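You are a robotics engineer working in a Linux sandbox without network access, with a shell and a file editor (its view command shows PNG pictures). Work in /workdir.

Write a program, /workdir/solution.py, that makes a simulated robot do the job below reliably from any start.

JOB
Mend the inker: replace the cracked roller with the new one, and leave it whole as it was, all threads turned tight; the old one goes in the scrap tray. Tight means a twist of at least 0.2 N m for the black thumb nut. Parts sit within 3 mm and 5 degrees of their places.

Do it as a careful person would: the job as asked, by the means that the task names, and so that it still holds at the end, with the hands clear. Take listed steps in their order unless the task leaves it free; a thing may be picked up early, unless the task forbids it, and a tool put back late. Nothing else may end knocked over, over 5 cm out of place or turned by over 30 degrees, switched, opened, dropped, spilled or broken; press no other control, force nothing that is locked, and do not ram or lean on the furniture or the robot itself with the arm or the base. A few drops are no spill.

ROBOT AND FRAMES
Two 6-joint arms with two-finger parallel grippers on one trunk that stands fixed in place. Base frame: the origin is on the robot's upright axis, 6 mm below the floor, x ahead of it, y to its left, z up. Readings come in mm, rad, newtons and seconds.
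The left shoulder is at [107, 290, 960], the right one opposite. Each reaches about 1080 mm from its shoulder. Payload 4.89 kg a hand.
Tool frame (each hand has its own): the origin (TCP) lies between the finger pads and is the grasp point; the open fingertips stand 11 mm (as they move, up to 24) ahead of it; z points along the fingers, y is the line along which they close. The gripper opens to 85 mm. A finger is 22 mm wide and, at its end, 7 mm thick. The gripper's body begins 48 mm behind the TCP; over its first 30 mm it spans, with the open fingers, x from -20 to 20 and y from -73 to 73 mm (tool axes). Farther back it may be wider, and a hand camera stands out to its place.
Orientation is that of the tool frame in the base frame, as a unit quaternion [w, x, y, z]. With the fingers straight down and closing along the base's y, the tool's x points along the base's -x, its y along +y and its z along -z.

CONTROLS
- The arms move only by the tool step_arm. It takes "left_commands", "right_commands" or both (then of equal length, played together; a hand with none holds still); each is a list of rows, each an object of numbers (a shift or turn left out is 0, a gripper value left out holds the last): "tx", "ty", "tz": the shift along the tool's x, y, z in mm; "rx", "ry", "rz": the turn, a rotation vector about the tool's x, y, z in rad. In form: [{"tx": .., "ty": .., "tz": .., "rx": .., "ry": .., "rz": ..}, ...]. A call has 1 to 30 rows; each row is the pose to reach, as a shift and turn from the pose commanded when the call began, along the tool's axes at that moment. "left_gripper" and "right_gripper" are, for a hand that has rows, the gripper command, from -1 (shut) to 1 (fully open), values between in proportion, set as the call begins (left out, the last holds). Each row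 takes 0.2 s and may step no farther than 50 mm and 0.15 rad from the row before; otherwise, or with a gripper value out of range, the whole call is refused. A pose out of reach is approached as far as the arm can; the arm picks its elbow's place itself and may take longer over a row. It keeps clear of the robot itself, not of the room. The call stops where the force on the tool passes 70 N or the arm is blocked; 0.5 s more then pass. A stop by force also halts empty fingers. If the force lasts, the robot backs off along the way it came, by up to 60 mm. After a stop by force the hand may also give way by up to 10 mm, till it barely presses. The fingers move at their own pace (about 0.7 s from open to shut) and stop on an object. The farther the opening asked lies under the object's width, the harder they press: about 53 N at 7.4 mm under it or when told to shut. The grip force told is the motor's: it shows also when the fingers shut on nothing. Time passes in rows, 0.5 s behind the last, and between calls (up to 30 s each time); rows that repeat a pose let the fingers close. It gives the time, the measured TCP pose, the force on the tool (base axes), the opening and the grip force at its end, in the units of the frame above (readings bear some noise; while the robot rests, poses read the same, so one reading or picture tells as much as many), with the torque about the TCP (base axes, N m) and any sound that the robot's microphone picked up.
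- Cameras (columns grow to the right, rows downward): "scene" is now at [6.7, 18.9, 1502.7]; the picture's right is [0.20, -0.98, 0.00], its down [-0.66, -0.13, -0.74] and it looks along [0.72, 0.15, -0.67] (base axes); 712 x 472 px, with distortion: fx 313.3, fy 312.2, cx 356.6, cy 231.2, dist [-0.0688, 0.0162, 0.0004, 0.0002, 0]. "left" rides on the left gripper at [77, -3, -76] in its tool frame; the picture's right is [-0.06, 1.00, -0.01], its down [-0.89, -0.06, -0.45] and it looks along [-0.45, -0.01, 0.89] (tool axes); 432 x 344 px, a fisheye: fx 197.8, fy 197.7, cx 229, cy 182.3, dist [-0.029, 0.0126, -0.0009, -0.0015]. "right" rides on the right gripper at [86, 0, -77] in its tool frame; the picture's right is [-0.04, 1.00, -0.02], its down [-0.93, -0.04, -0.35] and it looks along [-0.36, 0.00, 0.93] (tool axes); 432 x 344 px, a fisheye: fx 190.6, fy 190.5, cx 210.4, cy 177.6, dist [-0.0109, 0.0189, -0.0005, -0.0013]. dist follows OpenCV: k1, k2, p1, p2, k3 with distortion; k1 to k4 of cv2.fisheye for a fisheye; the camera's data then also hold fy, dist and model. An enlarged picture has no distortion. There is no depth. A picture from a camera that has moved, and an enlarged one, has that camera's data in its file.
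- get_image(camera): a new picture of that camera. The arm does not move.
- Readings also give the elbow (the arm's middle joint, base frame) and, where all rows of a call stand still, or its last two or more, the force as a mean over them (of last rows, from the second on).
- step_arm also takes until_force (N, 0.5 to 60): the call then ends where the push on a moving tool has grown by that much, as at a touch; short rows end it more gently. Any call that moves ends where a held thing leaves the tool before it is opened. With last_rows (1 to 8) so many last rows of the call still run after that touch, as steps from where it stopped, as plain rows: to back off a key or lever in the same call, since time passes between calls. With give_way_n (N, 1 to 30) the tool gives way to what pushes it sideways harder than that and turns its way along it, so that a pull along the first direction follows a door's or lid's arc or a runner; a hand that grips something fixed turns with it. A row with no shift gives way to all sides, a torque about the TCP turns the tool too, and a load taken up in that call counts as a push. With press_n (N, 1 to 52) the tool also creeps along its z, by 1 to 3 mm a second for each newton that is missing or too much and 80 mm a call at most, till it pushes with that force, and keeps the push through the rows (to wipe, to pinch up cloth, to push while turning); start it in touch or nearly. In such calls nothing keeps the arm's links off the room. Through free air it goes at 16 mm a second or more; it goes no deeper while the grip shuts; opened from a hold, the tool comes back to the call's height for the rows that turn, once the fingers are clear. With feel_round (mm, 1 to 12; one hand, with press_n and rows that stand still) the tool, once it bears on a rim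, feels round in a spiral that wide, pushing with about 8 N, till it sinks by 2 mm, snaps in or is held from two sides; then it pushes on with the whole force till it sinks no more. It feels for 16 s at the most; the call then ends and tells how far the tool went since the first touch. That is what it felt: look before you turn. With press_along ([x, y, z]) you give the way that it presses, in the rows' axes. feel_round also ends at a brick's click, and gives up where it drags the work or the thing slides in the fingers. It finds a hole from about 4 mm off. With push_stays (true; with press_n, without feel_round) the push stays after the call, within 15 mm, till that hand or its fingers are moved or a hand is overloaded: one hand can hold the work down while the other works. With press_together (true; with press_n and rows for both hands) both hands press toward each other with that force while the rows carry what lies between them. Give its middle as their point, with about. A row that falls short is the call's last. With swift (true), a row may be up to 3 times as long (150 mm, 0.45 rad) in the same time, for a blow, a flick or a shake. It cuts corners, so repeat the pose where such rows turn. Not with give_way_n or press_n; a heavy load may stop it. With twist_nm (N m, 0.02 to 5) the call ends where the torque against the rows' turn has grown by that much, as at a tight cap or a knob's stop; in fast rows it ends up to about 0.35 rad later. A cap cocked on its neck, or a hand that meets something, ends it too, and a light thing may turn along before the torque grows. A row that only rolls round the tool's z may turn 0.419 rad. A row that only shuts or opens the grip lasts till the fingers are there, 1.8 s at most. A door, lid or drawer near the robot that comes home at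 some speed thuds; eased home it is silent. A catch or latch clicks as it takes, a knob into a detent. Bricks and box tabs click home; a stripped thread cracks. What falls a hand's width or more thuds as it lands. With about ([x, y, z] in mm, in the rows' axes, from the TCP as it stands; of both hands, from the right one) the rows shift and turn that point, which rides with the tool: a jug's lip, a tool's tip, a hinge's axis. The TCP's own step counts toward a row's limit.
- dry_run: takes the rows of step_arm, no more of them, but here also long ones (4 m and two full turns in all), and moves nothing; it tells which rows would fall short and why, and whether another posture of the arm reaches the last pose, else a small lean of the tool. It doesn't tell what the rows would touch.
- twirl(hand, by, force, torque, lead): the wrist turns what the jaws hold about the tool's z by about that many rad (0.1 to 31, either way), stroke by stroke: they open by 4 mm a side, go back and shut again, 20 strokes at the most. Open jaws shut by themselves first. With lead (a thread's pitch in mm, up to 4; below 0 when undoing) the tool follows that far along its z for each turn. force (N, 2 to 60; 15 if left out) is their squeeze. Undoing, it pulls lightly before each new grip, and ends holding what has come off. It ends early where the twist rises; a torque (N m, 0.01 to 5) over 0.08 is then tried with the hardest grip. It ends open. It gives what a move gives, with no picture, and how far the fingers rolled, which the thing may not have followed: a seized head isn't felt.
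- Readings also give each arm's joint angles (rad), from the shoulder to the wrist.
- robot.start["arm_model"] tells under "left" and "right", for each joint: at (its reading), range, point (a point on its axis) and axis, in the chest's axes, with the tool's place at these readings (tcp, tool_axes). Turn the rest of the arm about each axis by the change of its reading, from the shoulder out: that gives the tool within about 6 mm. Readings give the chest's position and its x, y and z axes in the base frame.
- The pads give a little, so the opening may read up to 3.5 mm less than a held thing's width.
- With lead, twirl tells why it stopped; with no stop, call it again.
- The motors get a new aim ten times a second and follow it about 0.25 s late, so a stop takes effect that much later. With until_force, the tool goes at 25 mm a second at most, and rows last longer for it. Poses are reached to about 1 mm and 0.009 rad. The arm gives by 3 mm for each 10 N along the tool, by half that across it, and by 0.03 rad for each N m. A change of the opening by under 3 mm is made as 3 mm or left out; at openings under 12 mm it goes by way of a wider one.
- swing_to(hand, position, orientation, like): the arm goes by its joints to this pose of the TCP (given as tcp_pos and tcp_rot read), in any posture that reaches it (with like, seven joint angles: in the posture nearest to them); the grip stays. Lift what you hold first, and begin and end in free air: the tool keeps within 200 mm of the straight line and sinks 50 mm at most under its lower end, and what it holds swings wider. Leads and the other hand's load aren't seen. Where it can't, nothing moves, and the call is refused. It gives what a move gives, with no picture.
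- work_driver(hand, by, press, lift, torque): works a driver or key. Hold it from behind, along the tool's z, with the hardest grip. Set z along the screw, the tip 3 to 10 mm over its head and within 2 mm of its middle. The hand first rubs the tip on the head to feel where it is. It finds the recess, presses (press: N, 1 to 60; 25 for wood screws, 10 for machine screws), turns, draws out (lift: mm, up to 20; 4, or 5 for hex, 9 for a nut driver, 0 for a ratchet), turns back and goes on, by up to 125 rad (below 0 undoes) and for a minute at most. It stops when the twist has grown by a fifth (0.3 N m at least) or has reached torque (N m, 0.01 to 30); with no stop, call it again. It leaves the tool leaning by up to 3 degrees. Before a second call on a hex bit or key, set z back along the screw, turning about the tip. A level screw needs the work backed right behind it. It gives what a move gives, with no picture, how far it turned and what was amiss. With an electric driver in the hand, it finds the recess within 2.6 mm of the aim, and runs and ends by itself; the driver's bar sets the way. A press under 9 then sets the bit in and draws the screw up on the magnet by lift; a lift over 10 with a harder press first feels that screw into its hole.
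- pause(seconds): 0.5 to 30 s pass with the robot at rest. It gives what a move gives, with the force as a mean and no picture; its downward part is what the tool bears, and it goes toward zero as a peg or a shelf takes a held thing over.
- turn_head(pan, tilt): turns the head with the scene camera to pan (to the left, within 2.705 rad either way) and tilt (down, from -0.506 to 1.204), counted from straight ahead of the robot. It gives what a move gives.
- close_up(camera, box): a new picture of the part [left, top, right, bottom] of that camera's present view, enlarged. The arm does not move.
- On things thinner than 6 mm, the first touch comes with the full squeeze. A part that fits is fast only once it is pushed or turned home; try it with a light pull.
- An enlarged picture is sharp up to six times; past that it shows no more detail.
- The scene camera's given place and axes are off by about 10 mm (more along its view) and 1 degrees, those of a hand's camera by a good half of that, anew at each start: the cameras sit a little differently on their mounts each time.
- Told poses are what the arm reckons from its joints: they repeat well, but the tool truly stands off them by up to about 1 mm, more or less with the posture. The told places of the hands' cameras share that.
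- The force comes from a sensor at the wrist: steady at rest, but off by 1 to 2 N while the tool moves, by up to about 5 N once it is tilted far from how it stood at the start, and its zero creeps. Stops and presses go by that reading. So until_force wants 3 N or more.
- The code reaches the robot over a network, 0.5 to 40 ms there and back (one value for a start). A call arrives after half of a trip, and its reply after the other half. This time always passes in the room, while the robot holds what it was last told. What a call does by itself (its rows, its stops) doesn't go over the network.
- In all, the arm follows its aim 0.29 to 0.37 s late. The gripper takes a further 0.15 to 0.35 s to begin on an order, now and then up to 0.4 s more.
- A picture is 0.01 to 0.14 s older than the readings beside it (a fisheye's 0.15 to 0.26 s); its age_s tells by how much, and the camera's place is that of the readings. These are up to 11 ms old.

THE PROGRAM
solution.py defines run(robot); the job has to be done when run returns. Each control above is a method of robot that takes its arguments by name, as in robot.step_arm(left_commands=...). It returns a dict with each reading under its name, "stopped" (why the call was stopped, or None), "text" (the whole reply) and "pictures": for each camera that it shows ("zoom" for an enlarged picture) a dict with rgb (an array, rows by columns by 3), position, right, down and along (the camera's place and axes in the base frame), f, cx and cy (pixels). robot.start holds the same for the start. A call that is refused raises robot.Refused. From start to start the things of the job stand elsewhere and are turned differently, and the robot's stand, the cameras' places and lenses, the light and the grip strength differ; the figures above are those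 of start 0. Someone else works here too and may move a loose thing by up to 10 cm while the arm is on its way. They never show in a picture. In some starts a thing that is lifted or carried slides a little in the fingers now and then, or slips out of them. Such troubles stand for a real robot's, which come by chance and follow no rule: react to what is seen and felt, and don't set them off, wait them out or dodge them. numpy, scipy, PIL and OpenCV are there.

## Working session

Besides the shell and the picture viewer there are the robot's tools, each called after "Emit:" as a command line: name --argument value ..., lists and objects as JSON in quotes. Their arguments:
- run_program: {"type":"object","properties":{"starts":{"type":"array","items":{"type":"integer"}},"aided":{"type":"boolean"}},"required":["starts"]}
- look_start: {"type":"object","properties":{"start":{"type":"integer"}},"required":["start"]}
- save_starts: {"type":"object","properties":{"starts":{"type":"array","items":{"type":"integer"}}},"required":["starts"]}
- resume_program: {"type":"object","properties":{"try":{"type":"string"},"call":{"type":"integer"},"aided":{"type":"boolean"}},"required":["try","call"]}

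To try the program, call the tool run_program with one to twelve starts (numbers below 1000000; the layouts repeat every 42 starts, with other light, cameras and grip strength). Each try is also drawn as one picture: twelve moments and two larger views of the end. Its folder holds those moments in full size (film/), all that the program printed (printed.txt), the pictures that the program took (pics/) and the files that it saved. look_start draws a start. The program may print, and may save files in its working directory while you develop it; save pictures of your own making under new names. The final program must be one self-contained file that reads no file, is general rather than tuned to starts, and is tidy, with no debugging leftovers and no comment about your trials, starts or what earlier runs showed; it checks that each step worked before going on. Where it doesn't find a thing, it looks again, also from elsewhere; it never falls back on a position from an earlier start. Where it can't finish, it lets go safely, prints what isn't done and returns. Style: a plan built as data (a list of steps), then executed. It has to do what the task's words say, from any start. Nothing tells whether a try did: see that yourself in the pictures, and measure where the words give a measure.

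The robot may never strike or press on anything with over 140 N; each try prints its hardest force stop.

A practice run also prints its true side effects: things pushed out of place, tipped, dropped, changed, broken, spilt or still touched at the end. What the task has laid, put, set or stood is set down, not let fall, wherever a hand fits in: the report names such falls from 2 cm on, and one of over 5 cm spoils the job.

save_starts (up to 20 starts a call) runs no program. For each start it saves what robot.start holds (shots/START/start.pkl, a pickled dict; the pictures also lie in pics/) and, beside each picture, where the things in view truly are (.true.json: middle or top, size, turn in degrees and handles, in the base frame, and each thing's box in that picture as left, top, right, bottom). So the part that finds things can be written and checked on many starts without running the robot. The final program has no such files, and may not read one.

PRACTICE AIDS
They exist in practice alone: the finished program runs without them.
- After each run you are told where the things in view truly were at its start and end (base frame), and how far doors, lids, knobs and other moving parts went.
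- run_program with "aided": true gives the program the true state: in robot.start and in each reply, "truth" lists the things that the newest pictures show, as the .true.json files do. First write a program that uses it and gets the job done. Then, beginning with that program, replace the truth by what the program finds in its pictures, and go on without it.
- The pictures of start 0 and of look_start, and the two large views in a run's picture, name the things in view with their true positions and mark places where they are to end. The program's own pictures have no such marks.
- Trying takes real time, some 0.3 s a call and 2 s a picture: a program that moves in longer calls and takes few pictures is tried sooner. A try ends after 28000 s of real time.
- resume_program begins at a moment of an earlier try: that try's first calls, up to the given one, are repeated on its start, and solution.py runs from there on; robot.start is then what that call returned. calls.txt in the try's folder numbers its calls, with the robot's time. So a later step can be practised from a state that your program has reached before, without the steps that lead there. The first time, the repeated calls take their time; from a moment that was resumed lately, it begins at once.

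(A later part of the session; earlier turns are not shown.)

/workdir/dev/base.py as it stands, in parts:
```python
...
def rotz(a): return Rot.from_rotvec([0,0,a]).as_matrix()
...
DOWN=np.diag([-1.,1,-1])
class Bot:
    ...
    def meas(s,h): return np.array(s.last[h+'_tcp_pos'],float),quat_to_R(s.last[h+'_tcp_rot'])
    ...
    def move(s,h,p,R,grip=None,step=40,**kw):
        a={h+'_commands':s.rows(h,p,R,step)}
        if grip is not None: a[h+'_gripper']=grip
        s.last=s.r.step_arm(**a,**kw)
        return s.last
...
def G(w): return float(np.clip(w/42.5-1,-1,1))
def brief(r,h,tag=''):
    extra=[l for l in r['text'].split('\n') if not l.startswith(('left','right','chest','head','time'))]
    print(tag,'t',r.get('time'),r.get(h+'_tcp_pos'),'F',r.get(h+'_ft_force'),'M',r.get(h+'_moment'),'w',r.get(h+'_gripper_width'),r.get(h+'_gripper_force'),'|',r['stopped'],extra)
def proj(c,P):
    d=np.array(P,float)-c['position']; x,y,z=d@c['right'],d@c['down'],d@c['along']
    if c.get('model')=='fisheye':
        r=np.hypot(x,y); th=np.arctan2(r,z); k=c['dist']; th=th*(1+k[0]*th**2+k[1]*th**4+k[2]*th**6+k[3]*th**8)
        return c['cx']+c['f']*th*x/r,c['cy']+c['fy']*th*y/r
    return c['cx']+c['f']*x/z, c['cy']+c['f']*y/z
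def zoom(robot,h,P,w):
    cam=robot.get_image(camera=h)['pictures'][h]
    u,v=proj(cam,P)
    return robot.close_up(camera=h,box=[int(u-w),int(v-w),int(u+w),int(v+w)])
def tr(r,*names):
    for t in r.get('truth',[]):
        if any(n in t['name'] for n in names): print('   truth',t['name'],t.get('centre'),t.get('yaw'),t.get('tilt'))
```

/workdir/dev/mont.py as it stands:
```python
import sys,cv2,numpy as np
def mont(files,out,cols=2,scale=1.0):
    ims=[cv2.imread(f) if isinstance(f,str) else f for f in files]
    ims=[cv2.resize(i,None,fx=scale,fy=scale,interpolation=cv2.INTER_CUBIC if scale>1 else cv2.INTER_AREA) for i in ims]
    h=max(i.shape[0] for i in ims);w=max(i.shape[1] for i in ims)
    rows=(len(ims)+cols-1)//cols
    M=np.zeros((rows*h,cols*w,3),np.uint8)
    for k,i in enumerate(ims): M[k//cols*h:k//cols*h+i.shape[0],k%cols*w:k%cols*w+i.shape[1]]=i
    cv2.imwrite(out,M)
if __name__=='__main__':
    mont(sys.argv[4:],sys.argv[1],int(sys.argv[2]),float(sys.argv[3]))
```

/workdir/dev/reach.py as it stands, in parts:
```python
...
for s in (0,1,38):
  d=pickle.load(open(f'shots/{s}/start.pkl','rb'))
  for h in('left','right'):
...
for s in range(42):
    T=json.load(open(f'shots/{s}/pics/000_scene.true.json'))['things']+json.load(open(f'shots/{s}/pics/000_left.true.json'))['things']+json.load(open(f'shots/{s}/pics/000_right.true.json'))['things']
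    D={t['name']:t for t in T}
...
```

Emit:
run_program --starts '[0]' --aided true

```text
start 0: the program ran to its end; ended at 595 s after 55 calls; force stops 0; side effects: none; picture: runs/007_start0/film.png
truly, at the start (base frame, mm): cream rider roller middle [770.0, 194.0, 885.0], turned -78.0 degrees; copper roller middle [770.0, 194.0, 855.0], turned -78.0 degrees; new roller middle [819.0, -101.0, 780.0], turned -79.0 degrees; aluminium bridge middle [770.0, 194.0, 903.0], turned -78.0 degrees; black thumb nut middle [753.0, 278.0, 920.0], turned -78.0 degrees; black thumb nut middle [788.0, 111.0, 920.0], turned -78.0 degrees; cracked roller middle [770.0, 194.0, 817.0], turned -78.0 degrees; scrap tray inside top [738.0, 490.0, 750.0], turned -60.0 degrees
truly, at the end (base frame, mm): cream rider roller middle [770.0, 194.0, 885.0], turned -78.0 degrees; copper roller middle [770.0, 194.0, 855.0], turned -78.0 degrees; new roller middle [819.0, -101.0, 780.0], turned -79.0 degrees; aluminium bridge middle [770.0, 194.0, 903.0], turned -78.0 degrees; black thumb nut middle [753.0, 277.0, 925.0], turned -75.0 degrees; black thumb nut middle [673.0, 123.0, 753.0], turned 103.0 degrees; cracked roller middle [770.0, 194.0, 817.0], turned -78.0 degrees; scrap tray inside top [738.0, 490.0, 750.0], turned -60.0 degrees; spray bottle middle [950.0, 229.0, 881.0], turned 130.0 degrees; scrap tray middle [738.0, 490.0, 766.0], turned -60.0 degrees
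0
down t 389.7 [651.9, 219.8, 769.1] F [0.3, 0.4, 2.0] M [-0.02, 0.0, 0.0] w 40.0 0.1 | stopped in row 1 (left hand): the force on the tool changed by as much as was asked; the commanded pose now lies on the row's line, as far along as the tool got ["stopped in row 1 (left hand): the force on the tool changed by as much as was asked; the commanded pose now lies on the row's line, as far along as the tool got"]
   truth black thumb nut [753.0, 277.0, 925.0] -75.0 0
   truth black thumb nut [788.0, 111.0, 920.0] -78.0 0
above t 395.3 [787.9, 109.6, 990.2] F [0.0, 0.3, 1.1] M [-0.02, 0.01, -0.02] w 40.0 0.0 | None []
at t 396.3 [787.9, 111.9, 939.0] F [0.3, -0.1, 0.8] M [0.03, 0.04, 0.01] w 40.0 0.1 | None []
   truth black thumb nut [753.0, 277.0, 925.0] -75.0 0
   truth black thumb nut [788.0, 111.0, 920.0] -78.0 0
twirl t 458.8 [787.7, 109.5, 942.0] F [-0.4, -0.9, 0.8] M [0.14, -0.08, -0.01] w 39.2 0.0 | None ['fingers rolled: -11.711', 'strokes: 6']
   truth black thumb nut [753.0, 277.0, 925.0] -75.0 0
   truth black thumb nut [788.0, 111.0, 922.0] -126.0 0
twirl t 522.0 [787.9, 109.6, 944.0] F [0.4, -0.6, 0.7] M [0.08, 0.04, -0.01] w 39.2 0.0 | None ['fingers rolled: -12.392', 'strokes: 5']
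   truth black thumb nut [753.0, 277.0, 925.0] -75.0 0
   truth black thumb nut [788.0, 111.0, 924.0] -136.0 0
twirl t 581.6 [787.7, 110.2, 951.2] F [-0.9, 0.1, -0.1] M [0.01, -0.12, -0.02] w 26.4 53.1 | it has come off its thread and is still held ['fingers rolled: -12.741', 'strokes: 5', 'stopped: it has come off its thread and is still held']
   truth black thumb nut [753.0, 277.0, 925.0] -75.0 0
   truth black thumb nut [788.0, 111.0, 930.0] -126.0 1
up t 582.4 [788.4, 110.2, 991.0] F [0.0, -0.5, -0.2] M [0.09, -0.01, -0.02] w 26.4 52.8 | None []
up t 586.7 [787.5, 110.7, 991.3] F [0.1, -0.6, 0.2] M [0.1, 0.0, -0.01] w 26.4 53.1 | None []
   truth black thumb nut [753.0, 277.0, 925.0] -75.0 0
   truth black thumb nut [788.0, 112.0, 970.0] 103.0 1
down t 591.0 [673.4, 121.9, 774.6] F [-0.2, -0.3, 0.8] M [0.03, -0.1, 0.01] w 26.4 52.3 | stopped in row 1 (left hand): the force on the tool changed by as much as was asked; the commanded pose now lies on the row's line, as far along as the tool got ["stopped in row 1 (left hand): the force on the tool changed by as much as was asked; the commanded pose now lies on the row's line, as far along as the tool got"]
   truth black thumb nut [753.0, 277.0, 925.0] -75.0 0
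   truth black thumb nut [673.0, 123.0, 753.0] 103.0 0
```

```bash
cd /workdir; grep -v "788.0, 111" runs/007_start0/printed.txt | head -22 | cut -c1-170; P=runs/007_start0/pics; python3 dev/mont.py /tmp/a.png 3 1 $P/*_zoom.png
```

```text
above t 5.5 [752.9, 277.5, 990.5] F [-0.5, -0.1, 0.6] M [0.0, -0.06, 0.01] w 40.4 0.1 | None []
at t 6.5 [753.3, 278.7, 938.2] F [0.4, -0.7, 0.5] M [0.1, 0.07, 0.01] w 40.4 0.1 | None []
   truth black thumb nut [753.0, 278.0, 920.0] -78.0 0
twirl t 45.2 [753.0, 276.6, 940.3] F [0.3, -0.7, 0.5] M [0.09, 0.04, 0.0] w 39.2 0.1 | None ['fingers rolled: -6.283', 'strokes: 4']
   truth black thumb nut [753.0, 278.0, 921.0] -78.0 0
twirl t 83.3 [753.1, 276.8, 941.8] F [0.4, -0.2, 0.3] M [0.04, 0.05, -0.01] w 39.2 0.0 | None ['fingers rolled: -6.283', 'strokes: 4']
   truth black thumb nut [753.0, 278.0, 922.0] -79.0 0
twirl t 121.8 [753.7, 277.2, 943.3] F [0.3, -0.4, 0.1] M [0.08, 0.04, 0.0] w 39.2 0.0 | None ['fingers rolled: -6.283', 'strokes: 4']
   truth black thumb nut [753.0, 278.0, 923.0] -80.0 0
twirl t 160.3 [752.5, 277.0, 945.0] F [0.4, 0.3, 0.8] M [-0.01, 0.06, -0.01] w 39.2 0.1 | None ['fingers rolled: -6.283', 'strokes: 4']
   truth black thumb nut [753.0, 278.0, 924.0] -80.0 0
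twirl t 201.0 [753.1, 277.2, 946.6] F [0.1, -0.1, 0.4] M [0.02, 0.02, 0.0] w 39.2 0.1 | None ['fingers rolled: -6.283', 'strokes: 4']
   truth black thumb nut [753.0, 278.0, 925.0] -81.0 0
twirl t 249.1 [753.2, 277.3, 947.7] F [-0.3, -0.3, 0.7] M [0.06, -0.04, 0.0] w 39.2 0.0 | None ['fingers rolled: -6.283', 'strokes: 5']
   truth black thumb nut [753.0, 278.0, 925.0] -120.0 0
twirl t 315.5 [753.2, 277.4, 949.5] F [0.0, -0.1, 1.0] M [0.02, 0.0, -0.01] w 39.2 0.0 | None ['fingers rolled: -6.283', 'strokes: 8']
   truth black thumb nut [753.0, 278.0, 925.0] 81.0 0
twirl t 382.2 [753.2, 276.8, 951.0] F [0.3, 0.1, 1.2] M [0.0, 0.03, -0.01] w 40.0 0.1 | None ['fingers rolled: -5.917', 'strokes: 8']
   truth black thumb nut [753.0, 277.0, 925.0] -75.0 0
up t 383.2 [753.0, 277.0, 990.7] F [0.3, -0.1, -0.3] M [0.03, 0.04, -0.04] w 40.0 0.0 | None []
up t 385.0 [753.0, 276.6, 991.1] F [-0.2, -0.4, 0.6] M [0.05, -0.04, -0.02] w 40.0 0.1 | None []
   truth black thumb nut [753.0, 277.0, 925.0] -75.0 0
```

View /tmp/a.png

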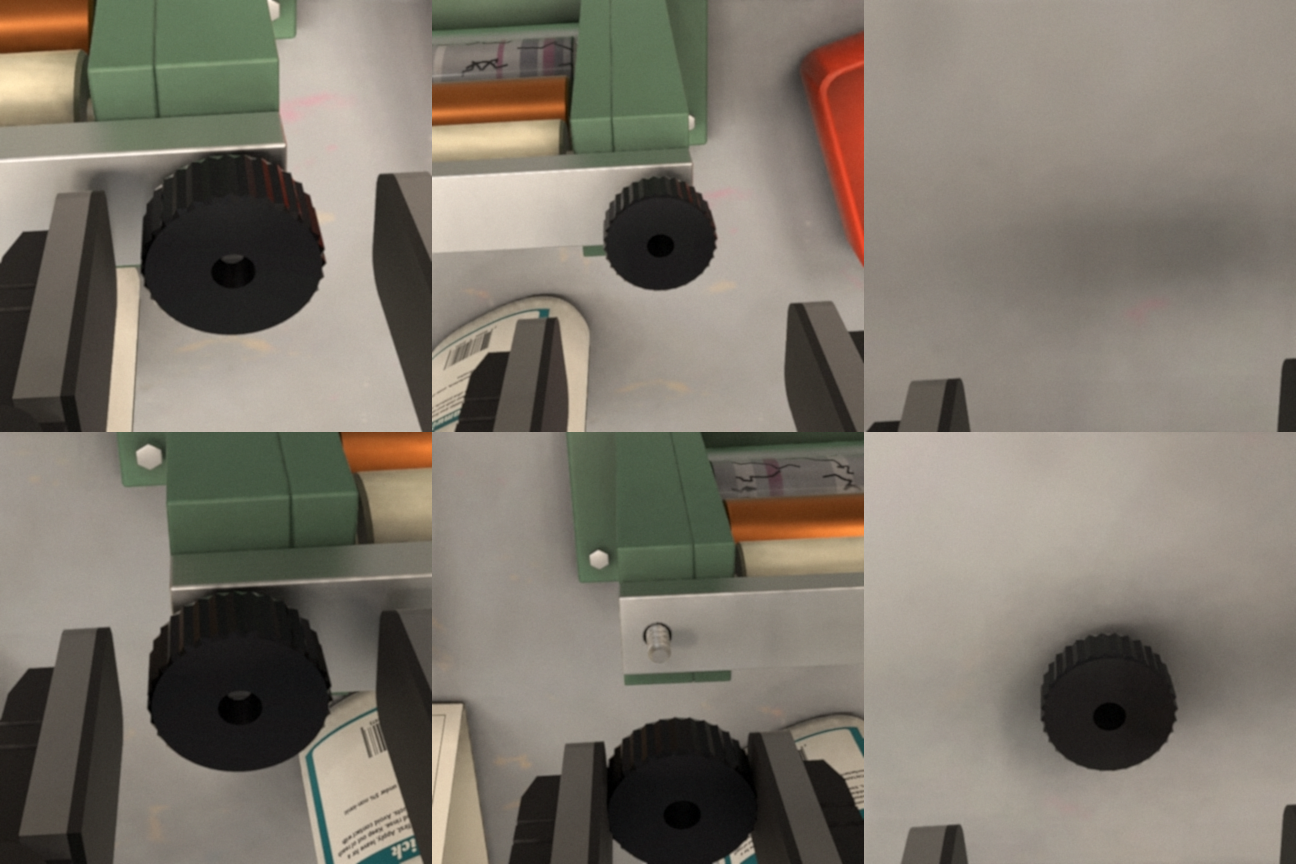

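```bash
cd /workdir; python3 - <<'E'
import sys,pickle,json,numpy as np,cv2
sys.path.insert(0,'dev')
from mont import mont
from base import *
ims=[]
for s in range(2,32):
    d=pickle.load(open(f'shots/{s}/start.pkl','rb')); c=d['pictures']['scene']
    T={t['name']:t for t in json.load(open(f'shots/{s}/pics/000_scene.true.json'))['things']}
    u,v=proj(c,T['cracked roller']['centre']) if 'cracked roller' in T else (356,236)
    im=cv2.getRectSubPix(np.ascontiguousarray(c['rgb'][...,::-1]),(330,160),(u,v))
    cv2.putText(im,str(s),(2,155),0,0.5,(0,255,255),1); ims.append(im)
mont(ims,'/tmp/a.png',5,1.0)
E
```

```text
(no output)
```

View /tmp/a.png

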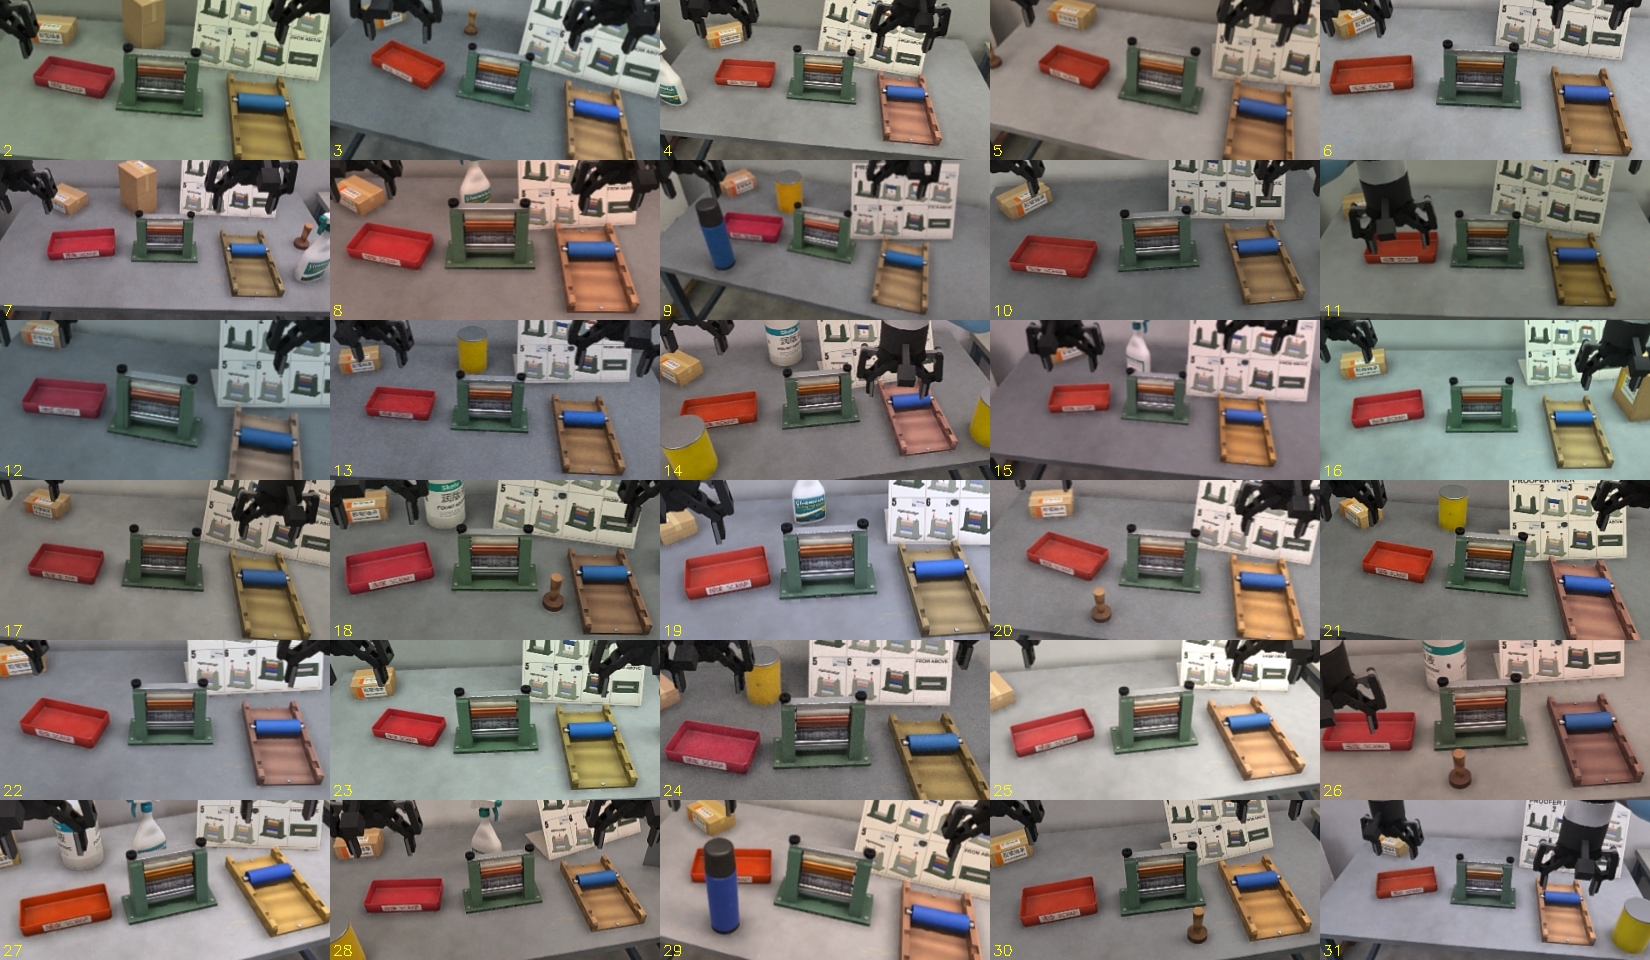

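```bash
cd /workdir; sed -i "s/,'|',r\['stopped'\],extra)/,'|',(r['stopped'] or '')[:90],[e for e in extra if not e.startswith('stopped')])/" dev/base.py; cat dev/base.py > solution.py; cat >> solution.py <<'E'
def run(robot):
    t0=time.time()
    b=Bot(robot); h='left'
    T={t['name']:t for t in robot.start['truth']}
    nuts=sorted([np.array(t['centre']) for t in robot.start['truth'] if 'nut' in t['name']],key=lambda p:-p[1])
    c=np.array(T['copper roller']['centre']); tz=T['scrap tray inside']['top'][2]-4
    Rz=rotz(np.radians(T['copper roller']['yaw']+90)); R=Rz@DOWN
    b.move('right',[450,-450,1200],DOWN)
    def step(rows,grip=None,**kw):
        a={h+'_commands':rows}
        if grip is not None: a[h+'_gripper']=grip
        b.last=robot.step_arm(**a,**kw); return b.last
    b.move(h,nuts[0]+[0,0,70],DOWN,grip=G(40))
    p0=b.meas(h)[0]
    for ax in('tx','ty','tz'):
        out=[]
        for d in [.3]*4+[-.3]*6+[5,-5,-5,5.6]:
            step([{ax:d}]); p=b.meas(h)[0]; out.append((p-p0).round(1).tolist()); 
        print(ax,out)
    print('wall',time.time()-t0,b.last['time'])
    for i,n in enumerate(nuts):
        b.move(h,n+[0,0,70],R,grip=G(40))
        j=b.last[h+'_joint angles'][6]; print(j,[l for l in b.last['text'].split('\n') if 'allow' in l])
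        al=[v for k,v in b.last.items() if 'allow' in k][0]; a=max(al)-0.15
        step([{'rz':a*(q+1)/10} for q in range(10)]); Rn=rotz(-a)@R
        brief(b.move(h,n+[0,0,17],Rn),h,'at')
        for k in range(8):
            brief(step([{}],grip=-1),h,' shut')
            brief(step([{'rz':-5.8*(q+1)/14,'tz':-0.923*(q+1)/14} for q in range(14)]),h,' turned')
            brief(step([{'tz':-2}]*3),h,' pull')
            if b.last[h+'_ft_force'][2]>-2: break
            step([{'tz':2}],grip=G(36))
            step([{'rz':5.8*(q+1)/14} for q in range(14)])
        print('wall',time.time()-t0,b.last['time'])
        p,Rn=b.meas(h)
        brief(b.move(h,p+[0,0,30],Rn,until_force=8),h,'up')
        step([{'rz':(5.8-a)*(q+1)/10} for q in range(10)])
        q=c+Rz@[-110,50-100*i,0]
        b.move(h,[q[0],q[1],p[2]+40],R)
        b.move(h,[q[0],q[1],tz+35],R)
        brief(b.move(h,[q[0],q[1],tz+15],R,until_force=4),h,'down')
        p,Rn=b.meas(h)
        b.move(h,p,Rn,grip=G(45)); b.move(h,[q[0],q[1],1000],R)
    B=np.array(T['aluminium bridge']['centre']); R=Rz@rotz(-np.pi/2)@DOWN
    b.move(h,B+[0,0,70],R); zoom(robot,h,nuts[0],50)
    b.move(h,B+[0,0,23],R); brief(step([{}],grip=-1),h,'bridge')
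    brief(b.move(h,B+[0,0,50],R,until_force=10),h,'lift')
    zoom(robot,h,nuts[0],60)
    zoom(robot,'scene',B,40)
    q=c+Rz@[-170,0,0]
    b.move(h,[q[0],q[1],B[2]+50],R)
    b.move(h,[q[0],q[1],tz+45],R)
    brief(b.move(h,[q[0],q[1],tz+15],R,until_force=4),h,'down')
    p,Rn=b.meas(h)
    b.move(h,p,Rn,grip=G(45)); b.move(h,[q[0],q[1],1000],R)
    b.move(h,B+[0,0,40],R); zoom(robot,h,nuts[0]-[0,15,15],40)
    b.move(h,nuts[0]+[-10,-20,30],Rz@DOWN,grip=1); zoom(robot,h,nuts[0]-[0,15,15],40)
    b.move(h,nuts[0]+[0,-20,30],Rz@rotz(np.pi/2)@DOWN,grip=1); zoom(robot,h,nuts[0]-[0,15,15],40)
    b.move(h,[450,650,1200],DOWN); zoom(robot,'scene',B,40); tr(zoom(robot,'scene',[q[0],q[1],tz],40),'nut','bridge')
    print('wall',time.time()-t0,b.last['time'])
E
```

```text
(no output)
```

Emit:
run_program --starts '[0]' --aided true

```text
start 0: the program ran to its end; ended at 222 s after 149 calls; force stops 0; side effects: none; picture: runs/008_start0/film.png
truly, at the start (base frame, mm): cream rider roller middle [770.0, 194.0, 885.0], turned -78.0 degrees; copper roller middle [770.0, 194.0, 855.0], turned -78.0 degrees; new roller middle [819.0, -101.0, 780.0], turned -79.0 degrees; aluminium bridge middle [770.0, 194.0, 903.0], turned -78.0 degrees; black thumb nut middle [753.0, 278.0, 920.0], turned -78.0 degrees; black thumb nut middle [788.0, 111.0, 920.0], turned -78.0 degrees; cracked roller middle [770.0, 194.0, 817.0], turned -78.0 degrees; scrap tray inside top [738.0, 490.0, 750.0], turned -60.0 degrees
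truly, at the end (base frame, mm): cream rider roller middle [770.0, 194.0, 885.0], turned -78.0 degrees; copper roller middle [770.0, 194.0, 855.0], turned -78.0 degrees; new roller middle [819.0, -101.0, 780.0], turned -79.0 degrees; aluminium bridge middle [604.0, 159.0, 756.0], turned -78.0 degrees; black thumb nut middle [652.0, 220.0, 753.0], turned -60.0 degrees; black thumb nut middle [674.0, 123.0, 753.0], turned -30.0 degrees; cracked roller middle [770.0, 194.0, 817.0], turned -78.0 degrees; scrap tray inside top [738.0, 490.0, 750.0], turned -60.0 degrees
5 [788.1, 109.8, 937.7] F [-1.8, -3.5, 0.5] M [0.05, 0.01, -0.01] w 25.6 52.3 |  []
 pull t 128.8 [788.1, 109.8, 937.7] F [-1.4, -3.8, -3.1] M [0.01, -0.05, -0.02] w 25.6 52.9 |  []
 shut t 135.1 [788.2, 109.8, 938.3] F [0.4, -3.1, 0.6] M [0.0, 0.01, 0.01] w 25.6 52.8 |  []
 turned t 138.5 [788.2, 109.8, 939.0] F [2.6, -6.3, 0.1] M [0.11, 0.04, -0.02] w 25.6 52.7 |  []
 pull t 139.7 [788.2, 109.8, 939.0] F [3.1, -6.6, -3.8] M [0.04, 0.02, -0.01] w 25.6 53.1 |  []
 shut t 145.9 [788.3, 109.9, 939.0] F [0.5, -3.1, 1.0] M [0.02, 0.05, 0.02] w 25.6 53.0 |  []
 turned t 149.3 [788.1, 109.7, 939.9] F [2.1, -5.7, 0.4] M [0.06, -0.02, -0.03] w 25.6 52.7 |  []
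 pull t 150.5 [788.1, 109.7, 939.9] F [1.3, -3.6, -3.3] M [0.02, -0.08, 0.0] w 25.6 52.8 |  []
 shut t 156.8 [788.3, 110.0, 940.1] F [0.7, -3.2, 0.4] M [0.04, 0.05, 0.02] w 26.0 52.2 |  []
 turned t 160.2 [788.0, 109.7, 940.7] F [-0.6, -5.7, 0.1] M [-0.06, 0.02, -0.02] w 25.6 53.3 |  []
 pull t 161.5 [788.0, 109.7, 940.7] F [2.0, -3.4, -3.3] M [-0.09, -0.01, -0.01] w 25.6 53.1 |  []
 shut t 167.8 [787.9, 109.9, 941.2] F [0.3, -2.8, 0.8] M [-0.05, 0.01, 0.01] w 26.0 52.8 |  []
 turned t 171.2 [787.9, 109.7, 942.0] F [-1.5, -2.8, 0.9] M [0.05, 0.07, -0.04] w 25.6 52.5 |  []
 pull t 172.4 [788.0, 109.7, 942.0] F [-1.4, -2.8, -2.9] M [0.03, 0.03, -0.02] w 25.6 52.3 |  []
 shut t 178.7 [788.2, 109.9, 941.8] F [0.7, -3.0, 0.5] M [0.02, 0.04, 0.0] w 26.0 52.9 |  []
 turned t 182.1 [787.9, 110.1, 942.3] F [0.8, -3.2, 0.8] M [-0.03, -0.07, 0.0] w 25.6 52.4 |  []
 pull t 183.3 [787.8, 110.1, 943.8] F [1.4, -4.2, -0.7] M [0.01, 0.01, 0.0] w 25.6 52.7 |  []
wall 139.02937006950378 183.3
up t 185.2 [788.4, 111.4, 974.4] F [0.3, -0.3, -0.2] M [0.04, 0.05, -0.01] w 25.6 53.0 |  []
down t 192.4 [673.3, 122.1, 770.7] F [-0.1, -0.4, 1.8] M [0.04, -0.04, 0.01] w 25.6 52.6 | stopped in row 1 (left hand): the force on the tool changed by as much as was asked; the c []
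bridge t 201.1 [769.9, 194.0, 926.6] F [-0.1, -0.4, 1.4] M [0.1, 0.03, -0.01] w 22.8 53.0 |  []
lift t 202.8 [769.9, 194.1, 953.0] F [0.5, -0.4, -1.2] M [0.07, 0.07, -0.02] w 22.8 53.4 |  []
down t 207.5 [603.9, 158.4, 779.3] F [0.0, -0.2, 0.6] M [-0.04, -0.02, 0.02] w 22.8 53.0 | stopped in row 1 (left hand): the force on the tool changed by as much as was asked; the c []
   truth aluminium bridge [604.0, 159.0, 756.0] -78.0 0
   truth black thumb nut [652.0, 220.0, 753.0] -60.0 0
   truth black thumb nut [674.0, 123.0, 753.0] -30.0 0
wall 173.13872718811035 222.3
```

```bash
cd /workdir; D=$(ls -d runs/* | tail -1); head -30 $D/printed.txt | cut -c1-330; python3 dev/mont.py /tmp/a.png 4 0.95 $(python3 - <<E
import glob,cv2
for i,f in enumerate(sorted(glob.glob('$D/pics/*_zoom.png'))):
    im=cv2.imread(f); h,w=im.shape[:2]
    if w>432: im=im[h//2-216:h//2+216,w//2-216:w//2+216]
    cv2.imwrite(f'/tmp/z{i}.png',im); print(f'/tmp/z{i}.png')
E
)
```

```text
tx [[0.0, 0.1, 0.2], [0.0, 0.1, 0.2], [-1.1, -0.4, 0.2], [-1.0, -0.3, 0.1], [-1.0, -0.3, 0.1], [-1.1, -0.3, 0.1], [0.2, 0.0, 0.1], [0.1, -0.1, 0.3], [0.1, -0.1, 0.2], [1.0, 0.1, 0.0], [-4.1, 0.2, 0.2], [0.8, 0.1, 0.2], [6.1, 0.1, 0.3], [0.1, -0.2, 0.8]]
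ty [[0.1, -0.3, 0.6], [-0.3, 0.7, 0.7], [-0.3, 0.6, 0.7], [-0.3, 0.6, 0.7], [-0.3, 0.6, 0.7], [-0.3, 0.6, 0.7], [-0.3, 0.7, 0.7], [0.1, -0.5, 0.7], [0.1, -0.5, 0.7], [0.1, -0.5, 0.8], [0.3, 4.3, 0.7], [0.1, -0.2, -0.1], [0.2, -5.2, 0.0], [0.3, 0.0, 0.3]]
tz [[0.3, 0.1, 0.0], [0.3, 0.1, 0.1], [0.3, 0.1, 0.1], [0.2, -0.2, -0.9], [0.2, -0.2, -0.8], [0.3, 0.1, 0.1], [0.3, 0.1, 0.1], [0.3, 0.1, 0.1], [0.3, 0.1, 0.1], [0.1, -0.1, 1.1], [0.3, 0.0, -4.1], [0.1, -0.2, 1.4], [0.2, 0.0, 6.3], [0.4, -0.2, 0.2]]
wall 19.928654432296753 40.2
0.223 ["left joints allow a turn about the tool's z of: [3.142, -2.793]"]
at t 44.9 [753.3, 277.6, 936.6] F [0.4, 0.0, 0.4] M [0.01, 0.07, 0.02] w 40.4 0.1 |  []
 shut t 46.3 [753.1, 276.5, 937.1] F [1.9, -3.1, 1.6] M [0.15, 0.09, 0.02] w 26.0 52.4 |  []
 turned t 49.7 [753.0, 276.5, 937.4] F [1.3, -3.9, 0.7] M [0.12, 0.03, -0.02] w 25.6 52.7 |  []
 pull t 50.9 [753.0, 276.5, 937.4] F [2.4, -3.8, -3.4] M [0.04, -0.01, -0.01] w 25.6 52.6 |  []
 shut t 57.1 [753.4, 276.8, 938.1] F [1.8, -3.1, 0.4] M [0.06, 0.09, -0.01] w 26.0 53.0 |  []
 turned t 60.7 [753.2, 276.8, 938.5] F [1.3, -3.3, 0.8] M [0.05, 0.02, -0.02] w 25.6 52.8 |  []
 pull t 61.9 [753.2, 276.8, 938.5] F [2.1, -3.4, -3.0] M [0.0, -0.02, 0.0] w 25.6 53.0 |  []
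 shut t 68.4 [753.2, 276.7, 938.6] F [1.2, -3.0, 0.5] M [-0.04, 0.04, 0.0] w 26.0 53.3 |  []
 turned t 71.8 [753.7, 276.4, 939.4] F [0.8, -2.8, 0.4] M [0.01, 0.06, -0.03] w 25.6 53.0 |  []
 pull t 73.0 [753.7, 276.5, 939.4] F [1.5, -3.1, -3.6] M [0.0, 0.0, -0.01] w 25.6 52.7 |  []
 shut t 79.1 [753.4, 276.8, 939.5] F [1.4, -2.7, 1.1] M [-0.04, 0.02, 0.01] w 26.0 53.3 |  []
 turned t 82.5 [753.3, 276.6, 940.3] F [1.0, -3.3, 0.6] M [0.09, 0.0, -0.03] w 26.0 52.9 |  []
 pull t 83.8 [753.3, 276.6, 940.3] F [1.9, -3.8, -3.4] M [0.17, -0.06, 0.0] w 26.0 52.1 |  []
 shut t 89.8 [753.7, 276.9, 940.8] F [1.4, -2.7, 0.5] M [-0.05, 0.03, -0.01] w 26.0 52.6 |  []
 turned t 93.3 [753.3, 276.9, 941.2] F [0.9, -3.3, 0.1] M [0.04, 0.05, -0.02] w 25.6 52.2 |  []
 pull t 94.5 [753.3, 276.9, 941.2] F [1.9, -3.7, -3.5] M [0.1, 0.03, 0.0] w 25.6 52.3 |  []
 shut t 100.8 [753.4, 276.8, 941.4] F [1.6, -2.3, 0.7] M [-0.01, 0.04, 0.01] w 26.0 52.5 |  []
 turned t 104.2 [753.4, 277.2, 942.2] F [1.2, -3.0, 0.7] M [-0.04, 0.04, -0.01] w 25.6 52.9 |  []
 pull t 105.4 [753.5, 277.0, 944.0] F [1.3, -3.1, -0.8] M [-0.11, -0.01, -0.02] w 25.6 52.6 |  []
wall 74.24141526222229 105.4
up t 107.2 [753.2, 277.7, 974.0] F [0.5, 0.1, -0.2] M [0.0, 0.06, -0.02] w 25.6 53.3 |  []
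down t 114.5 [652.4, 219.4, 770.4] F [0.7, -0.2, 1.2] M [0.03, 0.04, 0.02] w 25.6 52.7 | stopped in row 1 (left hand): the force on the tool changed by as much as was asked; the c []
0.443 ["left joints allow a turn about the tool's z of: [3.491, -2.618]"]
at t 122.8 [788.3, 111.0, 937.4] F [-0.2, 0.0, 0.8] M [0.0, -0.03, 0.01] w 40.4 0.0 |  []
 shut t 124.0 [788.1, 110.0, 937.4] F [-0.4, -3.0, 1.3] M [-0.04, 0.05, -0.02] w 26.0 53.0 |  []
```

View /tmp/a.png

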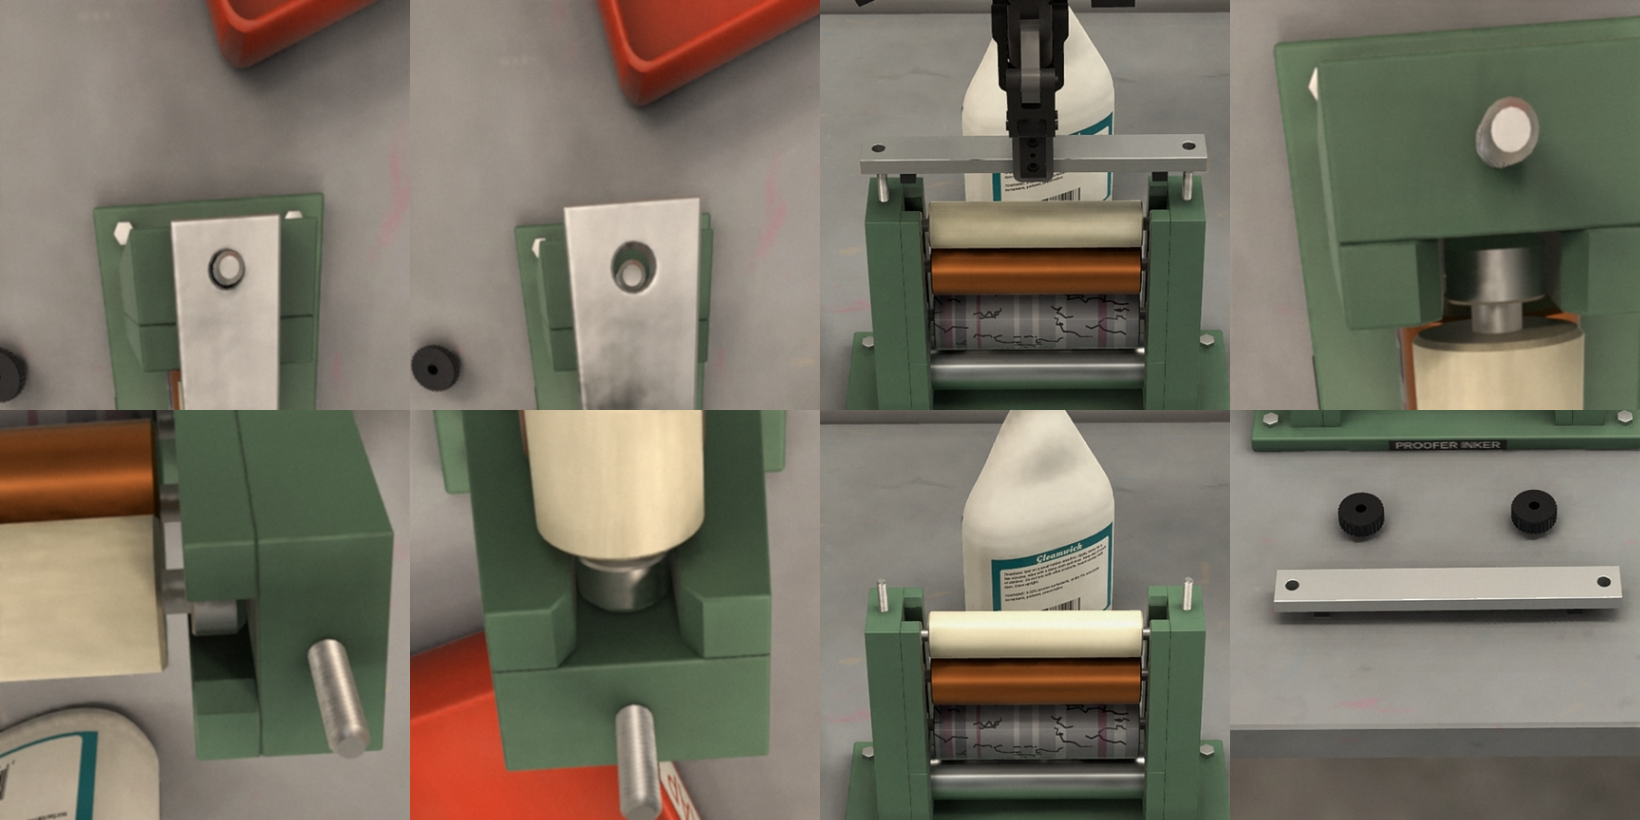

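```bash
cd /workdir; mkdir -p src
cat > src/10_geometry.py <<'E'
import cv2
import numpy as np
from scipy import ndimage
from scipy.spatial import ConvexHull
from scipy.spatial.transform import Rotation

HANDS = ("left", "right")
SIDE = {"left": 1.0, "right": -1.0}
UP = np.array([0.0, 0.0, 1.0])


class Trouble(Exception):
    """A step did not work."""


# ---------------------------------------------------------------- poses (4 x 4, mm)

def shift(x=0.0, y=0.0, z=0.0):
    pose = np.eye(4)
    pose[:3, 3] = x, y, z
    return pose


def turn(x=0.0, y=0.0, z=0.0):
    pose = np.eye(4)
    pose[:3, :3] = cv2.Rodrigues(np.array([x, y, z], float))[0]
    return pose


def inverse(pose):
    back = np.eye(4)
    back[:3, :3] = pose[:3, :3].T
    back[:3, 3] = -pose[:3, :3].T @ pose[:3, 3]
    return back


def apply(pose, points):
    return np.asarray(points, float) @ pose[:3, :3].T + pose[:3, 3]


def rotvec(pose):
    return Rotation.from_matrix(pose[:3, :3]).as_rotvec()


def placed(pose, point):
    """The same orientation at another point."""
    return shift(*(np.asarray(point) - pose[:3, 3])) @ pose


def raised(pose, height):
    return shift(z=height) @ pose


def at_height(pose, z):
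    return raised(pose, z - pose[2, 3])


def between(a, b, share):
    swung = a @ turn(*share * rotvec(inverse(a) @ b))
    return placed(swung, a[:3, 3] + share * (b[:3, 3] - a[:3, 3]))


def gap(a, b):
    """Distance and angle between two poses."""
    return np.linalg.norm(a[:3, 3] - b[:3, 3]), np.linalg.norm(rotvec(inverse(a) @ b))


def heading(pose):
    """Turn of a thing about the upright, read from its y axis."""
    return np.arctan2(-pose[0, 1], pose[1, 1])


def unit(vectors):
    return vectors / np.maximum(np.linalg.norm(vectors, axis=-1, keepdims=True), 1e-9)


DOWN = turn(y=np.pi)
E
cat > src/30_arm.py <<'E'


# ---------------------------------------------------------------- the arms

UPPER_ARM, FOREARM, WRIST_ACROSS, WRIST_LINK, TOOL_LENGTH, ARM_OFFSET = 425.0, 392.0, 127.0, 100.0, 242.0, 134.0
ROLL_LIMIT = 2.93
ROW_KEYS = ("tx", "ty", "tz", "rx", "ry", "rz")


class Arm:
    """One arm: its geometry, its readings and its moves."""

    def __init__(self, robot, name):
        self.robot, self.name, self.side = robot, name, SIDE[name]
        start = robot.start
        self.base = np.add(start["chest position"], start["arm_model"][name]["point"][0])
        self.note(start)
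        self.aim = self.pose

    def note(self, reply):
        w, x, y, z = reply[self.name + "_tcp_rot"]
        self.pose = shift(*reply[self.name + "_tcp_pos"]) @ turn(*Rotation.from_quat([x, y, z, w]).as_rotvec())
        self.force = np.array(reply[self.name + "_ft_force"], float)
        self.moment = np.array(reply[self.name + "_moment"], float)
        self.opening = float(reply[self.name + "_gripper_width"])
        self.squeeze = float(reply[self.name + "_gripper_force"])
        self.stopped = reply["stopped"]
        self.reply = reply  #DBG

    def posture(self, tool):
        """Spare reach, wrist roll and the links (end, end, radius) with the tool at this pose."""
        along = tool[:3, 2]
        wrist = tool[:3, 3] - TOOL_LENGTH * along
        x, y, _ = wrist - self.base
        pan = np.arctan2(y, x) + self.side * np.arcsin(min(1.0, ARM_OFFSET / np.hypot(x, y)))
        out, across = np.array([np.cos(pan), np.sin(pan), 0]), np.array([-np.sin(pan), np.cos(pan), 0])
        link = unit(np.cross(along, across))
        knuckle = wrist - WRIST_LINK * link
        cuff = knuckle + WRIST_ACROSS * self.side * across
        far, high = (cuff - self.base) @ out, cuff[2] - self.base[2]
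        span = np.hypot(far, high)
        bend = np.arccos(np.clip((UPPER_ARM ** 2 + span ** 2 - FOREARM ** 2) / (2 * UPPER_ARM * span), -1, 1))
        lift = np.arctan2(high, far) + bend
        elbow = self.base + UPPER_ARM * (np.cos(lift) * out + np.sin(lift) * UP)
        roll = np.arctan2(link @ tool[:3, 1], -link @ tool[:3, 0])
        links = [(elbow, cuff, 45), (cuff + 25 * self.side * across, knuckle, 45),
                 (knuckle - 25 * link, wrist, 44), (wrist, tool[:3, 3] - 125 * along, 40)]
        return UPPER_ARM + FOREARM - span, roll, links

    def send(self, poses, opening=None, **options):
        """One call through these poses."""
        back = inverse(self.aim)
        rows = [dict(zip(ROW_KEYS, map(float, np.round([*(back @ p)[:3, 3], *rotvec(back @ p)], 5)))) for p in poses]
        self.send_rows(rows, poses[-1], opening, **options)

    def send_rows(self, rows, end, opening=None, **options):
        if opening is not None:
            options[self.name + "_gripper"] = float(np.clip(opening / 42.5 - 1, -1, 1))
        self.note(self.robot.step_arm(**{self.name + "_commands": rows}, **options))
        self.aim = self.pose if self.stopped else end
        debug_call(self, rows, options)  #DBG

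    def travel(self, *goals, opening=None, pace=40.0):
        """Move through free air by way of these poses, easing in and out."""
        poses, here = [], self.aim
        for goal in goals:
            distance, angle = gap(here, goal)
            count = int(np.ceil(1.25 * max(distance / pace, angle / 0.145, 0.1)))
            shares = np.arange(1, count + 1) / count
            poses += [between(here, goal, s - 0.25 * np.sin(2 * np.pi * s) / (2 * np.pi)) for s in shares]
            here = goal
        poses.append(here)
        for first in range(0, len(poses), 30):
            self.send(poses[first:first + 30], opening)
            if self.stopped:
                raise Trouble(f"the {self.name} arm was stopped: {self.stopped}")
        self.aim = self.pose

    def grip(self, opening):
        self.send([self.aim], opening)

    def rest(self):
        self.note(self.robot.pause(seconds=0.5))
E
cat > dev/dbg.py <<'E'


import pickle as _pickle, time as _time
_T0 = _time.time()
_LOG = open('log.txt', 'w')
np.set_printoptions(precision=2, suppress=True, linewidth=200)
def debug(*a):
    print(*a, file=_LOG, flush=True)
def debug_call(arm, rows, options):
    r = arm.reply
    extra = [l for l in r['text'].split('\n') if not l.startswith(('left', 'right', 'chest', 'head', 'time', 'stopped'))]
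    debug('   ', r['time'], arm.name[0], len(rows), {k.replace(arm.name + '_', ''): (round(v, 2) if isinstance(v, float) else v) for k, v in options.items()}, arm.pose[:3, 3], 'err', arm.pose[:3, 3] - arm.aim[:3, 3], round(gap(arm.pose, arm.aim)[1], 3), 'F', arm.force, 'M', arm.moment, 'w', arm.opening, arm.squeeze, (arm.stopped or '')[:110], extra or '')
def debug_save(name, obj):
    _pickle.dump(obj, open(name + '.pkl', 'wb'))
E
cat > dev/collect.py <<'E'


def _proj(c,P):
    d=np.array(P,float)-c['position']; x,y,z=d@c['right'],d@c['down'],d@c['along']
    if c.get('model')=='fisheye':
        r=np.hypot(x,y); th=np.arctan2(r,z); k=c['dist']; th=th*(1+k[0]*th**2+k[1]*th**4+k[2]*th**6+k[3]*th**8)
        return c['cx']+c['f']*th*x/r,c['cy']+c['fy']*th*y/r
    return c['cx']+c['f']*x/z, c['cy']+c['f']*y/z
def run(robot):
    A={h:Arm(robot,h) for h in HANDS}
    T={t['name']:t for t in robot.start['truth']}
    nuts=sorted([np.array(t['centre']) for t in robot.start['truth'] if 'nut' in t['name']],key=lambda p:-p[1])
    data={'truth':robot.start['truth'],'views':{}}
    def keep(name,h,r):
        a=A.get(h)
        data['views'][name]=dict(hand=h,pic=list(r['pictures'].values())[0],tool=a and a.pose,opening=a and a.opening,truth=r['truth'])
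        return data['views'][name]['pic']
    def zoom(name,h,P,w,wide=True):
        if h in A: A[h].rest()
        c=keep(name+'_wide',h,robot.get_image(camera=h))
        u,v=_proj(c,P); H,W=c['rgb'].shape[:2]; wy=w if h in A else w*.66
        keep(name,h,robot.close_up(camera=h,box=[max(0,int(u-w)),max(0,int(v-wy)),min(W,int(u+w)),min(H,int(v+wy))]))
    for h,a in A.items(): a.travel(shift(520,a.side*600,1230)@DOWN)
    r=robot.get_image(camera='scene'); data['truth']=r['truth']; T={t['name']:t for t in r['truth']}
    nuts=sorted([np.array(t['centre']) for t in r['truth'] if 'nut' in t['name']],key=lambda p:-p[1])
    keep('first','scene',r)
    c=np.array(T['copper roller']['centre']); yaw=np.radians(T['copper roller']['yaw']+90)
    I=shift(*c)@turn(z=yaw)
    robot.turn_head(pan=float(np.arctan2(c[1],c[0])),tilt=0.75); robot.pause(seconds=0.5)
    zoom('scene','scene',c-[0,0,15],65)
    for h,a in A.items():
        try:
            for i,az in enumerate((0.9,0.15)):
                p=I@shift(z=-15)@turn(z=-a.side*az)@turn(y=-0.65)@DOWN@shift(-80,0,76-300)
                while a.posture(p)[0]<15: p=shift(*10*unit((a.base-p[:3,3])*[1,1,0]))@p
                a.travel(p,opening=85); zoom(f'{h}_survey{i}',h,c-[0,0,15],95)
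                debug('roll',a.posture(p)[:2],a.reply[h+'_joint angles'],a.reply[h+'_elbow'],a.posture(p)[2][0][0])
            p=I@shift(-170,a.side*90,190)@DOWN
            a.travel(p); zoom(f'{h}_f85',h,apply(a.pose,[0,0,5]),95)
            a.grip(50); zoom(f'{h}_f50',h,apply(a.pose,[0,0,15]),65)
            a.grip(20); zoom(f'{h}_f20',h,apply(a.pose,[0,0,15]),45)
            n=nuts[0 if h=='left' else 1]
            for i,az in enumerate((-1.57,0,1.57)):
                p=shift(*n)@shift(z=70)@turn(z=yaw+az)@DOWN
                while a.posture(p)[0]<15: p=shift(*10*unit((a.base-p[:3,3])*[1,1,0]))@p
                a.travel(p,opening=85); zoom(f'{h}_nut{i}',h,n-[0,0,20],60)
            if h=='right':
                n=np.array(T['new roller']['centre'])
                p=placed(I,n)@shift(-10,0,200)@DOWN
                a.travel(at_height(p,1040),p); zoom('rack',h,apply(placed(I,n),[-35,0,0]),105)
                p=placed(I,n)@shift(-35,0,110)@turn(z=1.57)@DOWN
                a.travel(p); zoom('rack2',h,apply(placed(I,n),[-35,-30,0]),115)
            else:
                n=np.array(T['scrap tray inside']['top'])
                p=placed(I,n)@shift(-30,0,300)@DOWN
                while a.posture(p)[0]<15: p=shift(*10*unit((a.base-p[:3,3])*[1,1,0]))@p
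                a.travel(at_height(a.pose,1030) if a.posture(at_height(a.pose,1030))[0]>3 else a.pose,p); zoom('tray',h,n,80)
        except Trouble as e: print(e)
        a.travel(shift(520,a.side*600,1230)@DOWN)
    debug_save('data',data)
E
cat src/10_geometry.py src/30_arm.py dev/dbg.py dev/collect.py > solution.py
```

```text
(no output)
```

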